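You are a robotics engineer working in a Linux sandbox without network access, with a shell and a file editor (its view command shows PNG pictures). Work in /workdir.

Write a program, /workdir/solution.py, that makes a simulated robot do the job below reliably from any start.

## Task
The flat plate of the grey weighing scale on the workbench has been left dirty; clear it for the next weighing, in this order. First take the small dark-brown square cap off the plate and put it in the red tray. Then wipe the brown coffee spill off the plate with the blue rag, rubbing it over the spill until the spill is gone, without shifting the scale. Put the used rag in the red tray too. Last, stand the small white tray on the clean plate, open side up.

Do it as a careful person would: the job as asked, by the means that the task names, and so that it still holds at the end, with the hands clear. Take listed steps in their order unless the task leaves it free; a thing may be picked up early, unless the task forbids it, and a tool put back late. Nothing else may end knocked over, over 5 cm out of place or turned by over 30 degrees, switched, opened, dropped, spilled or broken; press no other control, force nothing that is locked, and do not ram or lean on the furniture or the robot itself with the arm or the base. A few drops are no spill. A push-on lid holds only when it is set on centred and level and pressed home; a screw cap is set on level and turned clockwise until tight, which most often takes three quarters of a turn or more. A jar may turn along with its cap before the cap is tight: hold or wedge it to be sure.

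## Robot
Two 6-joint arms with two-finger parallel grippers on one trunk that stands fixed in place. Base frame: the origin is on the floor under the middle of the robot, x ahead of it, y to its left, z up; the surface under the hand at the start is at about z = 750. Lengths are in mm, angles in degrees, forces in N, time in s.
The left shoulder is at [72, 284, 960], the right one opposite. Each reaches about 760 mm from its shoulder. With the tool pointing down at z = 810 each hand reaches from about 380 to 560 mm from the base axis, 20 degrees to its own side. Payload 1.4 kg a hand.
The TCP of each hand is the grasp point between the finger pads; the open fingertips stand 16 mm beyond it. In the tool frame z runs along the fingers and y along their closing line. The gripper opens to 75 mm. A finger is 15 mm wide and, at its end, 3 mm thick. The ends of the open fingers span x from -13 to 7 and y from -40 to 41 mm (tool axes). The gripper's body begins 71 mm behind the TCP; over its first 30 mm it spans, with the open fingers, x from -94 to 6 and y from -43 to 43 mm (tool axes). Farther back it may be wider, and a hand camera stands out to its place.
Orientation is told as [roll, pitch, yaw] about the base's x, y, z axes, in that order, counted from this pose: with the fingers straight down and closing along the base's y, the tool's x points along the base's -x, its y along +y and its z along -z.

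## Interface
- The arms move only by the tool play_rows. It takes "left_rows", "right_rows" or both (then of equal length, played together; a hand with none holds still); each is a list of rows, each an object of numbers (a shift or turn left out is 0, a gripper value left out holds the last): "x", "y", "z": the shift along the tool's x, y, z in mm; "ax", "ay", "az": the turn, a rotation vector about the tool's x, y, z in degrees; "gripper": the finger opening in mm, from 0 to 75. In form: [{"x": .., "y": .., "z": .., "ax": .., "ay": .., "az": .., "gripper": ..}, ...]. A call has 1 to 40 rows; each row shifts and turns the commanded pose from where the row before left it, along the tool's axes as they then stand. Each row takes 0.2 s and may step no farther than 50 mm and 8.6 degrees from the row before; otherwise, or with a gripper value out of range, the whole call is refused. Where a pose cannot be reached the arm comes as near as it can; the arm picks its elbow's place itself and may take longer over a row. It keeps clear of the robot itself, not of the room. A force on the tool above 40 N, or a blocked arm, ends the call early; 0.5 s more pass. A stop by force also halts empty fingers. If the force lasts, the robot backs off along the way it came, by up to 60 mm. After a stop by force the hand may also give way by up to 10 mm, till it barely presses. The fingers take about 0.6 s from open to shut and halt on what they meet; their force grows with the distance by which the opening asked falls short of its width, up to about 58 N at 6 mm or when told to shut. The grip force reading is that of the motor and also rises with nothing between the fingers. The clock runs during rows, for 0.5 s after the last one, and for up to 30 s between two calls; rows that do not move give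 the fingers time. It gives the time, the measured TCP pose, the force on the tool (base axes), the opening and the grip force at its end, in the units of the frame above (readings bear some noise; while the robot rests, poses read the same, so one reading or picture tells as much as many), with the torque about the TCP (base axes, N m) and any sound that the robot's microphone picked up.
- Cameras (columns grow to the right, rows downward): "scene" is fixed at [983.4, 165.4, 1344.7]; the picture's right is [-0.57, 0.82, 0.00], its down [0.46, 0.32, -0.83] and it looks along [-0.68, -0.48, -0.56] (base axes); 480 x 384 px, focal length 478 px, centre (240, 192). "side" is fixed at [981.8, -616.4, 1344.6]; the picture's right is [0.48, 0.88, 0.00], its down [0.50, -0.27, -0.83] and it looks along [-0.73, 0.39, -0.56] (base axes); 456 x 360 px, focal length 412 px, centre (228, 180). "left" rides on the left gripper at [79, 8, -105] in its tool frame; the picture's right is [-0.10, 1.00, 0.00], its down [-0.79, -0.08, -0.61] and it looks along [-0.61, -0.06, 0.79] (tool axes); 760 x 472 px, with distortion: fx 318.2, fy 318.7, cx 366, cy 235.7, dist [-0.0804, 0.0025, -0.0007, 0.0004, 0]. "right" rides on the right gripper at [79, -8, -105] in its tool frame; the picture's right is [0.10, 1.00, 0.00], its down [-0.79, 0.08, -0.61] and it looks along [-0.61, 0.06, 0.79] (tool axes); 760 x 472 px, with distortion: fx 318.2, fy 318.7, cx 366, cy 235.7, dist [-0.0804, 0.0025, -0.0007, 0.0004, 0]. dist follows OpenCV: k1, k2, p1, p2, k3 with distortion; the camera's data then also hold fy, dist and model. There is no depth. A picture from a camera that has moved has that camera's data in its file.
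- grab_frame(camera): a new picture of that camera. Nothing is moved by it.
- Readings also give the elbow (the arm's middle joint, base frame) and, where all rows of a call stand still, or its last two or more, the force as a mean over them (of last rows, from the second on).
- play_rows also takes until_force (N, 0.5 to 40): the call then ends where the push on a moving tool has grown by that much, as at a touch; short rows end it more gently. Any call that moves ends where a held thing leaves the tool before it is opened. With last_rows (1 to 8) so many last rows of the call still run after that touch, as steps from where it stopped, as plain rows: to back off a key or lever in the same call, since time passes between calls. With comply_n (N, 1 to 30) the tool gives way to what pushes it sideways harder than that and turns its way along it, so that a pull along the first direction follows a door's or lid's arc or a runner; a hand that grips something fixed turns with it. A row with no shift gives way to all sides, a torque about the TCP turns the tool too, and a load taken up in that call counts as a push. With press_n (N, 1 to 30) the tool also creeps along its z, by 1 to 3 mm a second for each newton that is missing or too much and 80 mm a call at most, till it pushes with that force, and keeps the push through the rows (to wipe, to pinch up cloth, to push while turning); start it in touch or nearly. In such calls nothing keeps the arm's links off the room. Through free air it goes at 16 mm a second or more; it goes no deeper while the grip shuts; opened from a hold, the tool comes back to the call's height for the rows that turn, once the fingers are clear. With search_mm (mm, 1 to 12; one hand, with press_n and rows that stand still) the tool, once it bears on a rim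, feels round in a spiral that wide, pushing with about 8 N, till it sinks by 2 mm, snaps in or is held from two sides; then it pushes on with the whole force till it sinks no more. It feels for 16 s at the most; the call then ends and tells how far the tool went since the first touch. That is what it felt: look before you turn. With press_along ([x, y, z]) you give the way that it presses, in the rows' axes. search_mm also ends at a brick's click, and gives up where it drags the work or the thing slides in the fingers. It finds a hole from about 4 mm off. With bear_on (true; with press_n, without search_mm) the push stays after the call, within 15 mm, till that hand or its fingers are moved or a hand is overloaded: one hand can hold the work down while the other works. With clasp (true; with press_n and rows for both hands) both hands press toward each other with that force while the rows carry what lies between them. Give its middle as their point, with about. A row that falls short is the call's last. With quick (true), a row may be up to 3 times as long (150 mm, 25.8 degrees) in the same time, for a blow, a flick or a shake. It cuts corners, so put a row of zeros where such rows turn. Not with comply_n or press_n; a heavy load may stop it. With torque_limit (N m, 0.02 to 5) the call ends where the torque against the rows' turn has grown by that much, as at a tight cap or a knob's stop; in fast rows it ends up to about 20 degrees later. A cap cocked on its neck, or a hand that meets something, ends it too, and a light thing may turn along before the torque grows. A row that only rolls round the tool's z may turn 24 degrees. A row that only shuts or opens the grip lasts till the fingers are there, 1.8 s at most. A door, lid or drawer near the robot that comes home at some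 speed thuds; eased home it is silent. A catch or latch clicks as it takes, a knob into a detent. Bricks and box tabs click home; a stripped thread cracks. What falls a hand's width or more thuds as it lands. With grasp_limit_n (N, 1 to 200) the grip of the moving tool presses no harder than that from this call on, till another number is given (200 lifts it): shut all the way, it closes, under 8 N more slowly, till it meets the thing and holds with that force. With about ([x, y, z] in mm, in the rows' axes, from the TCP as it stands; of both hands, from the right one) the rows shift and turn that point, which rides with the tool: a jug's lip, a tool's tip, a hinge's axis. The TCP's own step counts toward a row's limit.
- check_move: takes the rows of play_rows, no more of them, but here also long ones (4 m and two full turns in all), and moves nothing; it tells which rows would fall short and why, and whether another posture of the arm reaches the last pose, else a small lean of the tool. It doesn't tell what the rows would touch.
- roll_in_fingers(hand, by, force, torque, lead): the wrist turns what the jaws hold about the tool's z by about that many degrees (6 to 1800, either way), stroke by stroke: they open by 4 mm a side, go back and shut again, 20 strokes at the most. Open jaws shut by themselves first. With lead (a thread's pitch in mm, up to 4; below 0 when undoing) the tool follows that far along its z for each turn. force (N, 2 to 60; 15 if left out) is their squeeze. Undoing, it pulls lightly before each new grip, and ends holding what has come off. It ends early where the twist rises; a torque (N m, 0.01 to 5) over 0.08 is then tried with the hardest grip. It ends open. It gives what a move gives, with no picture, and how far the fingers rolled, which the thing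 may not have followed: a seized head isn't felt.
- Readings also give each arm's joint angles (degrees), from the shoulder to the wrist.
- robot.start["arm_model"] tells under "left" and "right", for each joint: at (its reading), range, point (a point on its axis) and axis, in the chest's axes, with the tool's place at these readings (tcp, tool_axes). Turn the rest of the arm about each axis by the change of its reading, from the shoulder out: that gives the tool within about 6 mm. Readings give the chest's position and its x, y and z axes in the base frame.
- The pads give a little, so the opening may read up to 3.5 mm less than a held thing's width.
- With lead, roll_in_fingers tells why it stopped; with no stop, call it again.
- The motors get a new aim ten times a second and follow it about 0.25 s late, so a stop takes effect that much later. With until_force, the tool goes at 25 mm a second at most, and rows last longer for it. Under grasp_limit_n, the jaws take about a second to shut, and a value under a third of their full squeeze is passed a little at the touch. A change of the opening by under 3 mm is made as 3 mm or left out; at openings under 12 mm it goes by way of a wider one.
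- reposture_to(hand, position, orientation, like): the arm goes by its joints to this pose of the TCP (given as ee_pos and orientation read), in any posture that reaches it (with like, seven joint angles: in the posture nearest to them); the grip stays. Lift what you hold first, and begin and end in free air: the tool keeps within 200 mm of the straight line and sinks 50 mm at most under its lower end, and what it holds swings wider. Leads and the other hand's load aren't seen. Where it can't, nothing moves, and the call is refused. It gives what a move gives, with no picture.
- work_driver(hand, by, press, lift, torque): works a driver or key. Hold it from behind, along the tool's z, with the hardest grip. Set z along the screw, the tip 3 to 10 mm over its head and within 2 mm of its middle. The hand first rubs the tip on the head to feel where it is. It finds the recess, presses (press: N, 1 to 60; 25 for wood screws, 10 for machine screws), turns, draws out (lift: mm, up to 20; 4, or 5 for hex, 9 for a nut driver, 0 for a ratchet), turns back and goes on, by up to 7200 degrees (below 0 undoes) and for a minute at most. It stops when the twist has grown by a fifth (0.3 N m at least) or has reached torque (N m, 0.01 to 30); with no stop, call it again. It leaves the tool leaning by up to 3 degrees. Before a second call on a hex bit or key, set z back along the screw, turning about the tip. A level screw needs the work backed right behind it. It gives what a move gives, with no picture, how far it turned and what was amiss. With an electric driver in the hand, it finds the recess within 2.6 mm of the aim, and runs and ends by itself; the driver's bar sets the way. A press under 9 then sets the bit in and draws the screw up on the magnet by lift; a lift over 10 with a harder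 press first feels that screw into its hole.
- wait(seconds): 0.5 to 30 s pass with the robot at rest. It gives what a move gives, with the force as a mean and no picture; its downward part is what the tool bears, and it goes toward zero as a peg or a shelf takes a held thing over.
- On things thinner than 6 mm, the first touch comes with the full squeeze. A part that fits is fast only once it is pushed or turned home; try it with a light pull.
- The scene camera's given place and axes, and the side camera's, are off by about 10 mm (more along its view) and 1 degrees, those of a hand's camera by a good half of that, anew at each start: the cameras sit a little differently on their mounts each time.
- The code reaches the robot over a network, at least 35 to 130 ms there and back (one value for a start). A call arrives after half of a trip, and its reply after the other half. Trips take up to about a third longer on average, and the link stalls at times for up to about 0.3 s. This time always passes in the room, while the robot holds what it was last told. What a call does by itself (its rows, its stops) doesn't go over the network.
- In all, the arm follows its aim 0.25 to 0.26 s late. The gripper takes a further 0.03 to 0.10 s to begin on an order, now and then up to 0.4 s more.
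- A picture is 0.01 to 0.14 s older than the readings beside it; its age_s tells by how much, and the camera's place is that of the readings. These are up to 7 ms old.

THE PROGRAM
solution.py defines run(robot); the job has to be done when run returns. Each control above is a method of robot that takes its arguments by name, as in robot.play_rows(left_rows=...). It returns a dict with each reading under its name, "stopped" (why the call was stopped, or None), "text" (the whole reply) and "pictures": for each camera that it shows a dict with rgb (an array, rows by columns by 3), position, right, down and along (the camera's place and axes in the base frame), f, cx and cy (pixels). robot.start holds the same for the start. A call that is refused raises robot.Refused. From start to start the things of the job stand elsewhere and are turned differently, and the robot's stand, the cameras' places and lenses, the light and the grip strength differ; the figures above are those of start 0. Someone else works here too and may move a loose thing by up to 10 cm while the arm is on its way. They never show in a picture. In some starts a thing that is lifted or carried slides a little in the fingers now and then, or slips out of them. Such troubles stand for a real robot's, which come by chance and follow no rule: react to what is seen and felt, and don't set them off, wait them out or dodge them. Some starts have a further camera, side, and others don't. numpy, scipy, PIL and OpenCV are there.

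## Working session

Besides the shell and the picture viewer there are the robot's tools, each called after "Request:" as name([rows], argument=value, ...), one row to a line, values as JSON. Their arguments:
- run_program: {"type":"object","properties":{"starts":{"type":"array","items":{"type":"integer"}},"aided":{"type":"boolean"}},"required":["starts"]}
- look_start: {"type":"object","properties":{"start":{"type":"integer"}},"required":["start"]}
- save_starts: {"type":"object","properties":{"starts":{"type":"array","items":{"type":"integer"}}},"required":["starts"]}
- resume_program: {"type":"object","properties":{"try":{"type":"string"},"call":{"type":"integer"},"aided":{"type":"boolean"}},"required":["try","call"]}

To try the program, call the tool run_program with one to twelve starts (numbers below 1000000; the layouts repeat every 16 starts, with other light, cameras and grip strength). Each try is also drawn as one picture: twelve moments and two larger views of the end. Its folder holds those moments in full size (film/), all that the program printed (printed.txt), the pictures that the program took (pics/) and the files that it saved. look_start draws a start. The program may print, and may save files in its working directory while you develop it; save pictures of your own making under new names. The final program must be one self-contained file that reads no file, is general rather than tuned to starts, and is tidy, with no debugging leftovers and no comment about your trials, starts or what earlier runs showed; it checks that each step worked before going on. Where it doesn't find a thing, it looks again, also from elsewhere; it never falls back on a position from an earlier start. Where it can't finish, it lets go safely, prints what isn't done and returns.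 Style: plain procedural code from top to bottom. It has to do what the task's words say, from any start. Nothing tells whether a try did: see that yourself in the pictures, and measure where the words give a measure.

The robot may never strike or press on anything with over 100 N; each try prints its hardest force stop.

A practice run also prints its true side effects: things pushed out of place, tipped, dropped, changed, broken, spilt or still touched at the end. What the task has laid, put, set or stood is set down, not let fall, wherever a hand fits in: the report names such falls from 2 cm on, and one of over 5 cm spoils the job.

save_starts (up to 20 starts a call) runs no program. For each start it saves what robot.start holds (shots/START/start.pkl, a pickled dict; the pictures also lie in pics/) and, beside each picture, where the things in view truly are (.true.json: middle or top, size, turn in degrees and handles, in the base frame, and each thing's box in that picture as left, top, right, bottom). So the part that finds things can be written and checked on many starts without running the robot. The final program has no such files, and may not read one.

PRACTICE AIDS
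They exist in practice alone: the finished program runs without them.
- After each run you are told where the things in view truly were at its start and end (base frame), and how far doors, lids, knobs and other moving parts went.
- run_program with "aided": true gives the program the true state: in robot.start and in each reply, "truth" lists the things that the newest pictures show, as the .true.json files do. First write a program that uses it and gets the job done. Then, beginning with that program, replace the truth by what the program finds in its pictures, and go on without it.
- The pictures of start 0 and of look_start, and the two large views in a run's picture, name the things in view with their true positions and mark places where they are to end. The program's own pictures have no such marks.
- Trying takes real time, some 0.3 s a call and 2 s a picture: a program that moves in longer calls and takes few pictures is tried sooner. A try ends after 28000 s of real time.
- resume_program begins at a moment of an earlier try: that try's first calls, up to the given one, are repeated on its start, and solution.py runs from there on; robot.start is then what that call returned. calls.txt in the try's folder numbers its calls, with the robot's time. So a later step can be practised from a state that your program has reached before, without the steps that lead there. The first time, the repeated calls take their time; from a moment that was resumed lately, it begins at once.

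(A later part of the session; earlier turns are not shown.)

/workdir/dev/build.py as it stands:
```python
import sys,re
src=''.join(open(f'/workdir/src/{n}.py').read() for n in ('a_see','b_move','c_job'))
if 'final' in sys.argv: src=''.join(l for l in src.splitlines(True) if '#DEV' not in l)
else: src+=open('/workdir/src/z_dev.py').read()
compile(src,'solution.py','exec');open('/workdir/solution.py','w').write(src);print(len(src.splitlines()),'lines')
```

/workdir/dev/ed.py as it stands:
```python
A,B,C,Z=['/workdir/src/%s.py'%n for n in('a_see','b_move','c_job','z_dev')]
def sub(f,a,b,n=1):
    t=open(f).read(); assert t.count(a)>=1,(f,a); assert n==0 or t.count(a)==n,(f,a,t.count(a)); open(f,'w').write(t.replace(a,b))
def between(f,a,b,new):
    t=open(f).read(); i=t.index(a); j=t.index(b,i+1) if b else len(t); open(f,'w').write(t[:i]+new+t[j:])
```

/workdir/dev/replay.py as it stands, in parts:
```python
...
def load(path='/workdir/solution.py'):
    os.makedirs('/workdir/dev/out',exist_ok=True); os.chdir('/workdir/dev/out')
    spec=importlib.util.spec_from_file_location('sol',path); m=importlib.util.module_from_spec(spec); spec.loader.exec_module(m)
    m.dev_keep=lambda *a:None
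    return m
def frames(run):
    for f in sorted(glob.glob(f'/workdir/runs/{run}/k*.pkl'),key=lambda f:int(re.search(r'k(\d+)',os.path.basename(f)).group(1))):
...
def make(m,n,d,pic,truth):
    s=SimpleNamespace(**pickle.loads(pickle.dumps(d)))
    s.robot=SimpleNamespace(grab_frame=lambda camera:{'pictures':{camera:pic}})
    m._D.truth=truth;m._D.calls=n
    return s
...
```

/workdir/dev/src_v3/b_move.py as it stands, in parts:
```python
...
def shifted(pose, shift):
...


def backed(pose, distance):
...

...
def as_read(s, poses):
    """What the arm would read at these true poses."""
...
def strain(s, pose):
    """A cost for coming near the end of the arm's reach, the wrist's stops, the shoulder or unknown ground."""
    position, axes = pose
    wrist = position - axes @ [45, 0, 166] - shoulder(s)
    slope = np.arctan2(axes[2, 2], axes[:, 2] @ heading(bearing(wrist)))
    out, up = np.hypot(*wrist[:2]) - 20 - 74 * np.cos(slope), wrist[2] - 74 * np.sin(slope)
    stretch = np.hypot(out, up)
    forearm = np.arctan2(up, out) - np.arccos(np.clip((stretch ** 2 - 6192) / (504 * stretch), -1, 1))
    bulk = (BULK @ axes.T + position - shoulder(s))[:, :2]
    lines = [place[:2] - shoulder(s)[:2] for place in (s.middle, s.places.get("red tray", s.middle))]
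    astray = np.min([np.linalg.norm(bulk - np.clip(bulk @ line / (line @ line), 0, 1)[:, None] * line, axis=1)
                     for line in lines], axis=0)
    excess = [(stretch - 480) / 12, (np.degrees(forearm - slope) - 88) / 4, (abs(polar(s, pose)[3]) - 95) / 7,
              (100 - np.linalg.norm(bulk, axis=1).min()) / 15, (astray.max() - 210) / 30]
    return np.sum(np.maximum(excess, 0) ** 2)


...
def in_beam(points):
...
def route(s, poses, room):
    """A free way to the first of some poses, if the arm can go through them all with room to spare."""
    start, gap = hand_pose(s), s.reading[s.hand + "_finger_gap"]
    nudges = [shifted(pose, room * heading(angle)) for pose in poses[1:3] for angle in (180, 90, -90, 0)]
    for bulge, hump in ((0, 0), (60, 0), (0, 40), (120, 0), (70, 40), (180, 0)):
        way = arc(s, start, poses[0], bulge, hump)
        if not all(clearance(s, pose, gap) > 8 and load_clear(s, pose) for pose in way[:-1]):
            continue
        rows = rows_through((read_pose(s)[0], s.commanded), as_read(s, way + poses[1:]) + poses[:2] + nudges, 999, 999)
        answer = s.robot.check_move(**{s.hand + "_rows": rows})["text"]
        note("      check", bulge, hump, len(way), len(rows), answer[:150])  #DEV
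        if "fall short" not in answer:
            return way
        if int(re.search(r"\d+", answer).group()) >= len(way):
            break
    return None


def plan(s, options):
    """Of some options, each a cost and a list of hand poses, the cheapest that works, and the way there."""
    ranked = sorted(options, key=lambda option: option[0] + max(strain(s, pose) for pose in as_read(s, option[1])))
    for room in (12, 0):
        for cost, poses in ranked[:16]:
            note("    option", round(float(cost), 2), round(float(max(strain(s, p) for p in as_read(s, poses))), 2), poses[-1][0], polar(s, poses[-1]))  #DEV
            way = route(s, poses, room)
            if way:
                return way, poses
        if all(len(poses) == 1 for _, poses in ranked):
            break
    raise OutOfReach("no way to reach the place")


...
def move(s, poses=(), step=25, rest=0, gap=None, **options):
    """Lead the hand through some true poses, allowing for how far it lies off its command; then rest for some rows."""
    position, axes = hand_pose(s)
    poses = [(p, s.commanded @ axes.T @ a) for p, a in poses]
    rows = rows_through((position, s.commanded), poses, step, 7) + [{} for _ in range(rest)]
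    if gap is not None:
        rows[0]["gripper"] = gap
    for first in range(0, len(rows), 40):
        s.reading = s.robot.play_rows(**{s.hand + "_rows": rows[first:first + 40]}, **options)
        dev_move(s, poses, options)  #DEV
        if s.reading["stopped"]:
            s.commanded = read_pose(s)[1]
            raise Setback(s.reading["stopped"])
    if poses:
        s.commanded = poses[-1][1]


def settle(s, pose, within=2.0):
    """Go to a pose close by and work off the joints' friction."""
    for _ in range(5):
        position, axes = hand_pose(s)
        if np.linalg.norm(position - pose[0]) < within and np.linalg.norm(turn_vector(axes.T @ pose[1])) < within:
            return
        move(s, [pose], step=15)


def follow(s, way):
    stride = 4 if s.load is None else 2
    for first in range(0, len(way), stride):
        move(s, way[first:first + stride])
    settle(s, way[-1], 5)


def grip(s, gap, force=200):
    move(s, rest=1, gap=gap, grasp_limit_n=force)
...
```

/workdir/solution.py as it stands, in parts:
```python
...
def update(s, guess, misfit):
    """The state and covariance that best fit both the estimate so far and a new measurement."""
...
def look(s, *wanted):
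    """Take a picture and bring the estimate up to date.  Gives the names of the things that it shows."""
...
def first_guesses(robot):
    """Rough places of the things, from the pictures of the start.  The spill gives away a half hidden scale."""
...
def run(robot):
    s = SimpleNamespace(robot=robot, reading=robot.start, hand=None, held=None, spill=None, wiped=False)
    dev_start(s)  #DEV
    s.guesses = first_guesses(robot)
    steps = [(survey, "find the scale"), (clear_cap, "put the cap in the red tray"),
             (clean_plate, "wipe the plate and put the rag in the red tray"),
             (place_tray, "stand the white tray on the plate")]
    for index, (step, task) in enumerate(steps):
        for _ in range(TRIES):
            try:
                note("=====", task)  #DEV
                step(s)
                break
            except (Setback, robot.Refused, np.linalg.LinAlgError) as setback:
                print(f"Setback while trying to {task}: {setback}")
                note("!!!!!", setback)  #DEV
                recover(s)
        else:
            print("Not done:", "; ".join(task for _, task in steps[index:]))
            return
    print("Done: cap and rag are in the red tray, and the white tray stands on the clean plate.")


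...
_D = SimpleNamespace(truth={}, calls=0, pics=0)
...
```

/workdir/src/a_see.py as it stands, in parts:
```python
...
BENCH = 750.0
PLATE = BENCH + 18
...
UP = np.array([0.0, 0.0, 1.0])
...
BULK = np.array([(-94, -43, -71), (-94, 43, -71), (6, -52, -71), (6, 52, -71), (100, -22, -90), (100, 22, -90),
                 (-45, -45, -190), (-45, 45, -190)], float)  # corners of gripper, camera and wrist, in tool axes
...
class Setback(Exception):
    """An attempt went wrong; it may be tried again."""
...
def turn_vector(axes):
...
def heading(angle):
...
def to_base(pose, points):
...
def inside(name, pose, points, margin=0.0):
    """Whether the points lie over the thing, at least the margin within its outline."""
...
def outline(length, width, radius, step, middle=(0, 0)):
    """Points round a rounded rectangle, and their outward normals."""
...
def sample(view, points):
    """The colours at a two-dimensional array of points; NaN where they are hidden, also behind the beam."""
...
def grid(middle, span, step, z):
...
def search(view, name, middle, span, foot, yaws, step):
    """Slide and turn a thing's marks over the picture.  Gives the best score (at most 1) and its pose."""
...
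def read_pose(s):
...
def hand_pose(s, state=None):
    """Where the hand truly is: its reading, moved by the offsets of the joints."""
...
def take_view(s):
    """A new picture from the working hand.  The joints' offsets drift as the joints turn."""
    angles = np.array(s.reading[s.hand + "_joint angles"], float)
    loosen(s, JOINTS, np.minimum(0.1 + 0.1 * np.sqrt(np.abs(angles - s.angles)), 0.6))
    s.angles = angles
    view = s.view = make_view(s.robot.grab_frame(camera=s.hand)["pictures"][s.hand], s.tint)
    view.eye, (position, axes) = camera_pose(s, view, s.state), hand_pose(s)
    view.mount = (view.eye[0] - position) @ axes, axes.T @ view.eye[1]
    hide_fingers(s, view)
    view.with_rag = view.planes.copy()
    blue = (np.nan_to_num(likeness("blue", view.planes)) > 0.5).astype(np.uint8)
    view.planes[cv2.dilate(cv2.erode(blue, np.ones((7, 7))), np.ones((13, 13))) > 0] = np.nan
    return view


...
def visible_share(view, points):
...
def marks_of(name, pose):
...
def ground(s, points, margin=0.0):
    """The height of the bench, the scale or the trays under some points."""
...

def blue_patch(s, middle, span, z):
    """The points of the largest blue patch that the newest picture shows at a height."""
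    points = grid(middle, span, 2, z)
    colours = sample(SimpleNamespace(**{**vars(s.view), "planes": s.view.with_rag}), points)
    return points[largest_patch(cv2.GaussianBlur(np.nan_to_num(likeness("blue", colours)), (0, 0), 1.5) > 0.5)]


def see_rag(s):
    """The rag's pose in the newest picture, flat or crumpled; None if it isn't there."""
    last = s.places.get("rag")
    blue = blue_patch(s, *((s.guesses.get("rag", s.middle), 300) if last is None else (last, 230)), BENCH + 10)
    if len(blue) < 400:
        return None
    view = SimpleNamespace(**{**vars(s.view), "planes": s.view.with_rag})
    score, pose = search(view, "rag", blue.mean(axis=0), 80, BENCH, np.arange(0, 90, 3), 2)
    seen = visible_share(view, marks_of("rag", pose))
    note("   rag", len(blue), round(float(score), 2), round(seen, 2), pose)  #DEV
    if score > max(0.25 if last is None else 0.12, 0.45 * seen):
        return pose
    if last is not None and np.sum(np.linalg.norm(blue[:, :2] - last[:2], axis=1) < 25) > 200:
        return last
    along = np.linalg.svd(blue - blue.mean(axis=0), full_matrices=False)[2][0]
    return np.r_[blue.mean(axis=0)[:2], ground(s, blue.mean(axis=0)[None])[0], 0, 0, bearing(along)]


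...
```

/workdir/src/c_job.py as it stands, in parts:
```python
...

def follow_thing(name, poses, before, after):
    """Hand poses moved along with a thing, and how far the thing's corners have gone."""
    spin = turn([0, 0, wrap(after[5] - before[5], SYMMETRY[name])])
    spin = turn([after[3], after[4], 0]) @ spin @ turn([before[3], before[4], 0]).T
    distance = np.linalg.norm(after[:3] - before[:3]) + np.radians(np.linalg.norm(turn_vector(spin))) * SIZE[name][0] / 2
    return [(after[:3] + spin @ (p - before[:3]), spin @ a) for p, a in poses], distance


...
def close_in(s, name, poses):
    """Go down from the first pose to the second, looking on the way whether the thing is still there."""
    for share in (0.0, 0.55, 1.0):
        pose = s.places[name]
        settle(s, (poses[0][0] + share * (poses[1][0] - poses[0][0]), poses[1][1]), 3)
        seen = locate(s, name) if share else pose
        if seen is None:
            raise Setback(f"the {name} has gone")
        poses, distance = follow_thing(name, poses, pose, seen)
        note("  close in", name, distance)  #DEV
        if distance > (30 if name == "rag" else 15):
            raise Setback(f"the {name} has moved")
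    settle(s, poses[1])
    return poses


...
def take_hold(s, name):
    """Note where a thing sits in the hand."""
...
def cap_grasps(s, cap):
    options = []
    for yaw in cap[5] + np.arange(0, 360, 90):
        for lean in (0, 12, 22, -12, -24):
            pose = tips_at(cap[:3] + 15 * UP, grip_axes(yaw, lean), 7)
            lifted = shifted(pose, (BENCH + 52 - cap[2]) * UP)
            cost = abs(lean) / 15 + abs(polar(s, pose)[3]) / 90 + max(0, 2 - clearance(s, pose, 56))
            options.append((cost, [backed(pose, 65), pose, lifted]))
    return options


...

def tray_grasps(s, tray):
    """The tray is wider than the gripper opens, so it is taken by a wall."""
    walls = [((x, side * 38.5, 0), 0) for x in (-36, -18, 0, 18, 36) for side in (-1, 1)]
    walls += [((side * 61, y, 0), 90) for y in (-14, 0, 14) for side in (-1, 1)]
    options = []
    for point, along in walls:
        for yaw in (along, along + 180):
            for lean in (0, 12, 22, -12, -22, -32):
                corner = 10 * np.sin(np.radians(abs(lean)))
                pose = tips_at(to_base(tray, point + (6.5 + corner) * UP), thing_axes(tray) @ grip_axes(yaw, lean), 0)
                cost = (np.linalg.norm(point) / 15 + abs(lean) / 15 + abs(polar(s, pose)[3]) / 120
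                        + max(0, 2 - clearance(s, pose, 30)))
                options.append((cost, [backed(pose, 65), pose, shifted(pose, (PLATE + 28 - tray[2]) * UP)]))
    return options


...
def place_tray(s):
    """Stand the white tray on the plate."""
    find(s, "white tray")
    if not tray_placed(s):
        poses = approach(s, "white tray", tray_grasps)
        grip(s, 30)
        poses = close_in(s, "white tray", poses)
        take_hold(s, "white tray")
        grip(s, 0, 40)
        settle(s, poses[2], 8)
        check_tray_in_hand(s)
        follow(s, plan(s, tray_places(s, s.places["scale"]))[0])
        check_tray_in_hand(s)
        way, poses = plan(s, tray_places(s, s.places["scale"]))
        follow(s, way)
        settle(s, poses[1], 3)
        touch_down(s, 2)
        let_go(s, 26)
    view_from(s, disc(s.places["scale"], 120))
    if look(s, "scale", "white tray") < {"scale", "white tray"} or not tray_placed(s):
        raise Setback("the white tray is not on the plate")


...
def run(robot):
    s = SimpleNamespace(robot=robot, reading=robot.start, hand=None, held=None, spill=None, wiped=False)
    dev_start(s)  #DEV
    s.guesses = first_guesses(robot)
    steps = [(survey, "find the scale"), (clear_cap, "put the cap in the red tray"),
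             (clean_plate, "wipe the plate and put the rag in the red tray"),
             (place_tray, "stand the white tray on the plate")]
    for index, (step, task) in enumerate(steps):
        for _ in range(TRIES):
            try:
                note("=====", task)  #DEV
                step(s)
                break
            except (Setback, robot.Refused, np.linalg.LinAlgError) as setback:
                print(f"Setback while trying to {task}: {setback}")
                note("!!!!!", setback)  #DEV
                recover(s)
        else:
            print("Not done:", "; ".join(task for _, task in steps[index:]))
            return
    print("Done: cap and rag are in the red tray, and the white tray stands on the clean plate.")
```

```bash
cd /workdir && cat > dev/e1.py <<'EOF'
import sys; sys.path.insert(0,'dev')
from ed import *
# a view that still shows the rag
sub(A,'''    view.with_rag = view.planes.copy()
''','''    view.with_rag = view.planes.copy()
''')
sub(A,'''def blue_patch(s, middle, span, z):
    """The points of the largest blue patch that the newest picture shows at a height."""
    points = grid(middle, span, 2, z)
    colours = sample(SimpleNamespace(**{**vars(s.view), "planes": s.view.with_rag}), points)
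''','''def rag_view(s):
    """The newest picture with the rag left in."""
    return SimpleNamespace(**{**vars(s.view), "planes": s.view.with_rag})


def blue_patch(s, middle, span, z):
    """The points of the largest blue patch that the newest picture shows at a height."""
    points = grid(middle, span, 2, z)
    colours = sample(rag_view(s), points)
''')
sub(A,'''    view = SimpleNamespace(**{**vars(s.view), "planes": s.view.with_rag})
    score, pose = search(view, "rag", blue.mean(axis=0), 80, BENCH, np.arange(0, 90, 3), 2)
    seen = visible_share(view, marks_of("rag", pose))
''','''    score, pose = search(rag_view(s), "rag", blue.mean(axis=0), 80, BENCH, np.arange(0, 90, 3), 2)
    seen = visible_share(rag_view(s), marks_of("rag", pose))
''')
sub(C,'''        if seen is None:
            raise Setback(f"the {name} has gone")
        poses, distance = follow_thing(name, poses, pose, seen)
''','''        if seen is None and visible_share(rag_view(s), marks_of(name, pose)) > 0.25:
            raise Setback(f"the {name} has gone")
        poses, distance = follow_thing(name, poses, pose, pose if seen is None else seen)
''')
# blocked hand
between(B,'''def settle''','''def follow''','''def settle(s, pose, within=2.0):
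    """Go to a pose close by and work off the joints' friction; ease off if the hand is held back."""
    pushed = np.zeros(3)
    for count in range(5):
        position, axes = hand_pose(s)
        off = pose[0] - position
        if np.linalg.norm(off) < within and np.linalg.norm(turn_vector(axes.T @ pose[1])) < within:
            return
        pushed += off * (count > 0)
        if count > 1 and np.linalg.norm(off) > 15:
            s.bumps.append(pose)
            move(s, [(position - pushed, axes)], step=15)
            raise Setback("something is in the way")
        move(s, [pose], step=15)


''')
sub(B,'''            s.commanded = read_pose(s)[1]
''','''            s.commanded = read_pose(s)[1]
            s.bumps += [hand_pose(s)] * ("left the tool" not in s.reading["stopped"])
''')
sub(B,'''    ranked = sorted(options, key=lambda option: option[0] + max(strain(s, pose) for pose in as_read(s, option[1])))
''','''    ranked = sorted(options, key=lambda option: option[0] + max(strain(s, pose) for pose in as_read(s, option[1])))
''')
sub(B,'''    """A cost for coming near the end of the arm's reach, the wrist's stops, the shoulder or unknown ground."""''',
'''    """A cost for coming near the end of reach, the wrist's stops, the shoulder, unknown ground or an obstacle."""''')
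sub(B,'''    return np.sum(np.maximum(excess, 0) ** 2)
''','''    excess += [4 - np.linalg.norm(BULK @ (axes - a).T + position - p, axis=1).max() / 20 for p, a in s.bumps]
    return np.sum(np.maximum(excess, 0) ** 2)
''')
sub(C,'''held=None, spill=None, wiped=False)''','''held=None, spill=None, wiped=False, bumps=[])''')
between(C,'''def tray_grasps''','''    walls = ''','''def way_out(s, tray):
    """The shift that brings the white tray out from under the robot's beam, if need be, and clear of the scale."""
    rim, scale = to_base(tray, outline(141, 96, 20, 15)[0]), s.places["scale"]
    shifts = [length * heading(angle) for length in (0, 20, 40, 60, 80) for angle in range(0, 360, 20)]
    free = [shift for shift in shifts if not in_beam(rim + shift + 60 * UP)
            and (tray[2] > BENCH + 9 or not shift.any() or not inside("scale", scale, rim + shift).any())]
    return min(free, key=lambda shift: 1.5 * np.linalg.norm(shift) + np.linalg.norm(tray[:3] + shift - scale[:3]),
               default=np.zeros(3))


def lift_poses(pose, tray, shift):
    """The hand draws the white tray aside, and then lifts it higher than the plate."""
    return [shifted(pose, shift + 4 * UP), shifted(pose, shift + (PLATE + 28 - tray[2]) * UP)]


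def tray_grasps(s, tray):
    """The tray is wider than the gripper opens, so it is taken by a wall."""
''')
sub(C,'''    options = []
    for point, along in walls:''','''    options, shift = [], way_out(s, tray)
    for point, along in walls:''')
sub(C,'''[backed(pose, 65), pose, shifted(pose, (PLATE + 28 - tray[2]) * UP)]))''','''[backed(pose, 65), pose, *lift_poses(pose, tray, shift)]))''')
sub(C,'''        poses = close_in(s, "white tray", poses)
        take_hold(s, "white tray")
        grip(s, 0, 40)
        settle(s, poses[2], 8)
''','''        pose, tray = close_in(s, "white tray", poses)[1], s.places["white tray"]
        take_hold(s, "white tray")
        grip(s, 0, 40)
        for pose in lift_poses(pose, tray, way_out(s, tray)):
            settle(s, pose, 8)
''')
sub(B,'''for pose in poses[1:3] for angle''','''for pose in (poses[1:2] + poses[2:][-1:]) for angle''')
EOF
python3 dev/e1.py && python3 dev/build.py && sed -i 's/    s.robot=SimpleNamespace(grab_frame/    s.bumps=getattr(s,"bumps",[])\n    s.robot=SimpleNamespace(grab_frame/' dev/replay.py && python3 - <<'EOF'
import sys; sys.path.insert(0,'/workdir/dev')
from replay import *
m=load()
for n,d,w,p,t in frames('017_start49'):
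    if n in (137,157,163,193):
        s=make(m,n,d,p,t); print(n,s.places['white tray'],m.way_out(s,s.places['white tray']))
EOF
grep -n "" runs/017_start49/calls.txt | sed -n '128,142p' | cut -c1-150
```

```text
1420 lines
137 [ 55.8 500.7 750.    0.   -0.  172.4] [0. 0. 0.]
157 [ 15.8 466.9 750.   -0.    0.  172.6] [10.  17.3  0. ]
163 [  3.  448.  750.1  -0.    0.  172.8] [ 6.9 39.4  0. ]
193 [  4.9 458.9 750.   -0.    0.  168.3] [20.  34.6  0. ]
128:128 190.3 s play_rows
129:129 193.2 s play_rows
130:130 193.3 s grab_frame
131:131 194.8 s grab_frame
132:132 196.2 s check_move
133:133 198.4 s play_rows
134:134 200.5 s play_rows
135:135 202.5 s play_rows
136:136 202.5 s grab_frame
137:137 203.5 s grab_frame
138:138 204.4 s check_move
139:139 206.6 s play_rows
140:140 206.6 s grab_frame
141:141 207.5 s check_move
142:142 207.6 s check_move
```

```bash
cd /workdir && cat > dev/e1.py <<'EOF'
import sys; sys.path.insert(0,'dev')
from ed import *
sub(B,'''for pose in (poses[1:2] + poses[2:][-1:]) for angle''','''for pose in poses[1:3] for angle''')
sub(C,'''pose, *lift_poses(pose, tray, shift)]))''','''pose, lift_poses(pose, tray, shift)[-1]]))''')
EOF
python3 dev/e1.py && cat > dev/resume.py <<'EOF'
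"""python3 dev/resume.py RUN K FIRST_STEP [extra.py]: a dev build that goes on from the state kept at look K (resume at call K)."""
import sys,pickle,base64,subprocess
subprocess.run(['python3','/workdir/dev/build.py'])
d=pickle.load(open(f'/workdir/runs/{sys.argv[1]}/k{int(sys.argv[2]):03d}.pkl','rb'))[0]
d.setdefault('bumps',[])
src=open('/workdir/solution.py').read()
a='    s.guesses = first_guesses(robot)\n'
src=src.replace(a,f'    import pickle, base64\n    vars(s).update(pickle.loads(base64.b64decode({base64.b64encode(pickle.dumps(d))!r})))\n    _D.calls = {int(sys.argv[2])}\n    look(s)\n')
src=src.replace('enumerate(steps):',f'list(enumerate(steps))[{sys.argv[3]}:]:')
if len(sys.argv)>4: src+=open(sys.argv[4]).read()
open('/workdir/solution.py','w').write(src)
EOF
python3 dev/resume.py 017_start49 140 3
```

```text
1420 lines
```

Request:
resume_program(try="017_start49", call=140, aided=true)

```text
start 49: the program ran to its end; ended at 238 s after 210 calls; force stops 0; side effects: none; picture: runs/018_start49/film.png
truly, at the start (base frame, mm): square bottle cap middle [205.0, 300.0, 781.0], turned 61.0 degrees; reject tray middle [247.0, 124.0, 767.0], turned -48.0 degrees; cleaning rag middle [375.0, 245.0, 751.0], its own corners [[261.0, 242.0, 751.0], [374.0, 134.0, 751.0], [485.0, 245.0, 753.0], [371.0, 354.0, 751.0]], 100% lying open; weighing tray middle [55.0, 501.0, 760.0], turned -7.0 degrees; kitchen scale pan top [204.0, 345.0, 768.0], turned -45.0 degrees; kitchen scale middle [191.0, 332.0, 759.0], turned -45.0 degrees; kitchen scale tare button middle [169.0, 233.0, 769.0], slid to -0.0 (shut 0.0, open 2.0); middle press air lever middle [145.0, 614.0, 794.0], turned to 0.0 degrees (shut 90.0, open 0.0); wand stem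 middle [483.0, 574.0, 763.0], turned 20.0 degrees; wand stem middle [458.0, 616.0, 763.0], turned -68.0 degrees; staking pin middle [563.0, 265.0, 796.0], slid to -0.0 (shut 0.0, open 6.0); parts tray middle [488.0, 615.0, 762.0], turned -48.0 degrees; wand stem middle [452.0, 645.0, 763.0], turned -61.0 degrees; wand stem middle [514.0, 631.0, 763.0], turned 39.0 degrees; hex key middle [375.0, 714.0, 752.0], turned 35.0 degrees; right press trigger middle [583.0, 192.0, 785.0], slid to -0.0 (shut 0.0, open 3.0)
truly, at the end (base frame, mm): square bottle cap middle [224.0, 105.0, 767.0], turned 131.0 degrees; reject tray middle [247.0, 124.0, 767.0], turned -48.0 degrees; cleaning rag middle [257.0, 136.0, 767.0], its own corners [[244.0, 183.0, 755.0], [256.0, 91.0, 756.0], [318.0, 120.0, 756.0], [272.0, 167.0, 755.0]], 30% lying open; weighing tray middle [-5.0, 448.0, 760.0], turned -8.0 degrees; kitchen scale pan top [204.0, 345.0, 768.0], turned -45.0 degrees; middle press air lever middle [145.0, 614.0, 794.0], turned to 0.0 degrees (shut 90.0, open 0.0); kitchen scale middle [191.0, 332.0, 759.0], turned -45.0 degrees; kitchen scale tare button middle [169.0, 233.0, 769.0], slid to -0.0 (shut 0.0, open 2.0); middle press trigger middle [-262.0, 650.0, 785.0], slid to -0.0 (shut 0.0, open 3.0)
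truly, parts that move: kitchen scale tare button slides from 0 (shut) to 2 (open) mm: -0 at the start, -0 to -0 on the way, -0 at the end; middle press air lever turns from 90 (shut) to 0 (open) degrees: 0 at the start, 0 to 0 on the way, 0 at the end; staking pin slides from 0 (shut) to 6 (open) mm: -0 at the start, -0 to -0 on the way, -0 at the end; right press trigger slides from 0 (shut) to 3 (open) mm: -0 at the start, -0 to -0 on the way, -0 at the end; middle press trigger slides from 0 (shut) to 3 (open) mm: -0 at the start, -0 to -0 on the way, -0 at the end
Setback while trying to stand the white tray on the plate: no way to reach the place
Setback while trying to stand the white tray on the plate: no way to reach the place
Setback while trying to stand the white tray on the plate: no way to reach the place
Setback while trying to stand the white tray on the plate: no way to reach the place
Setback while trying to stand the white tray on the plate: no way to reach the place
Not done: stand the white tray on the plate
```

```bash
cd /workdir && python3 dev/build.py
```

```text
1420 lines
```

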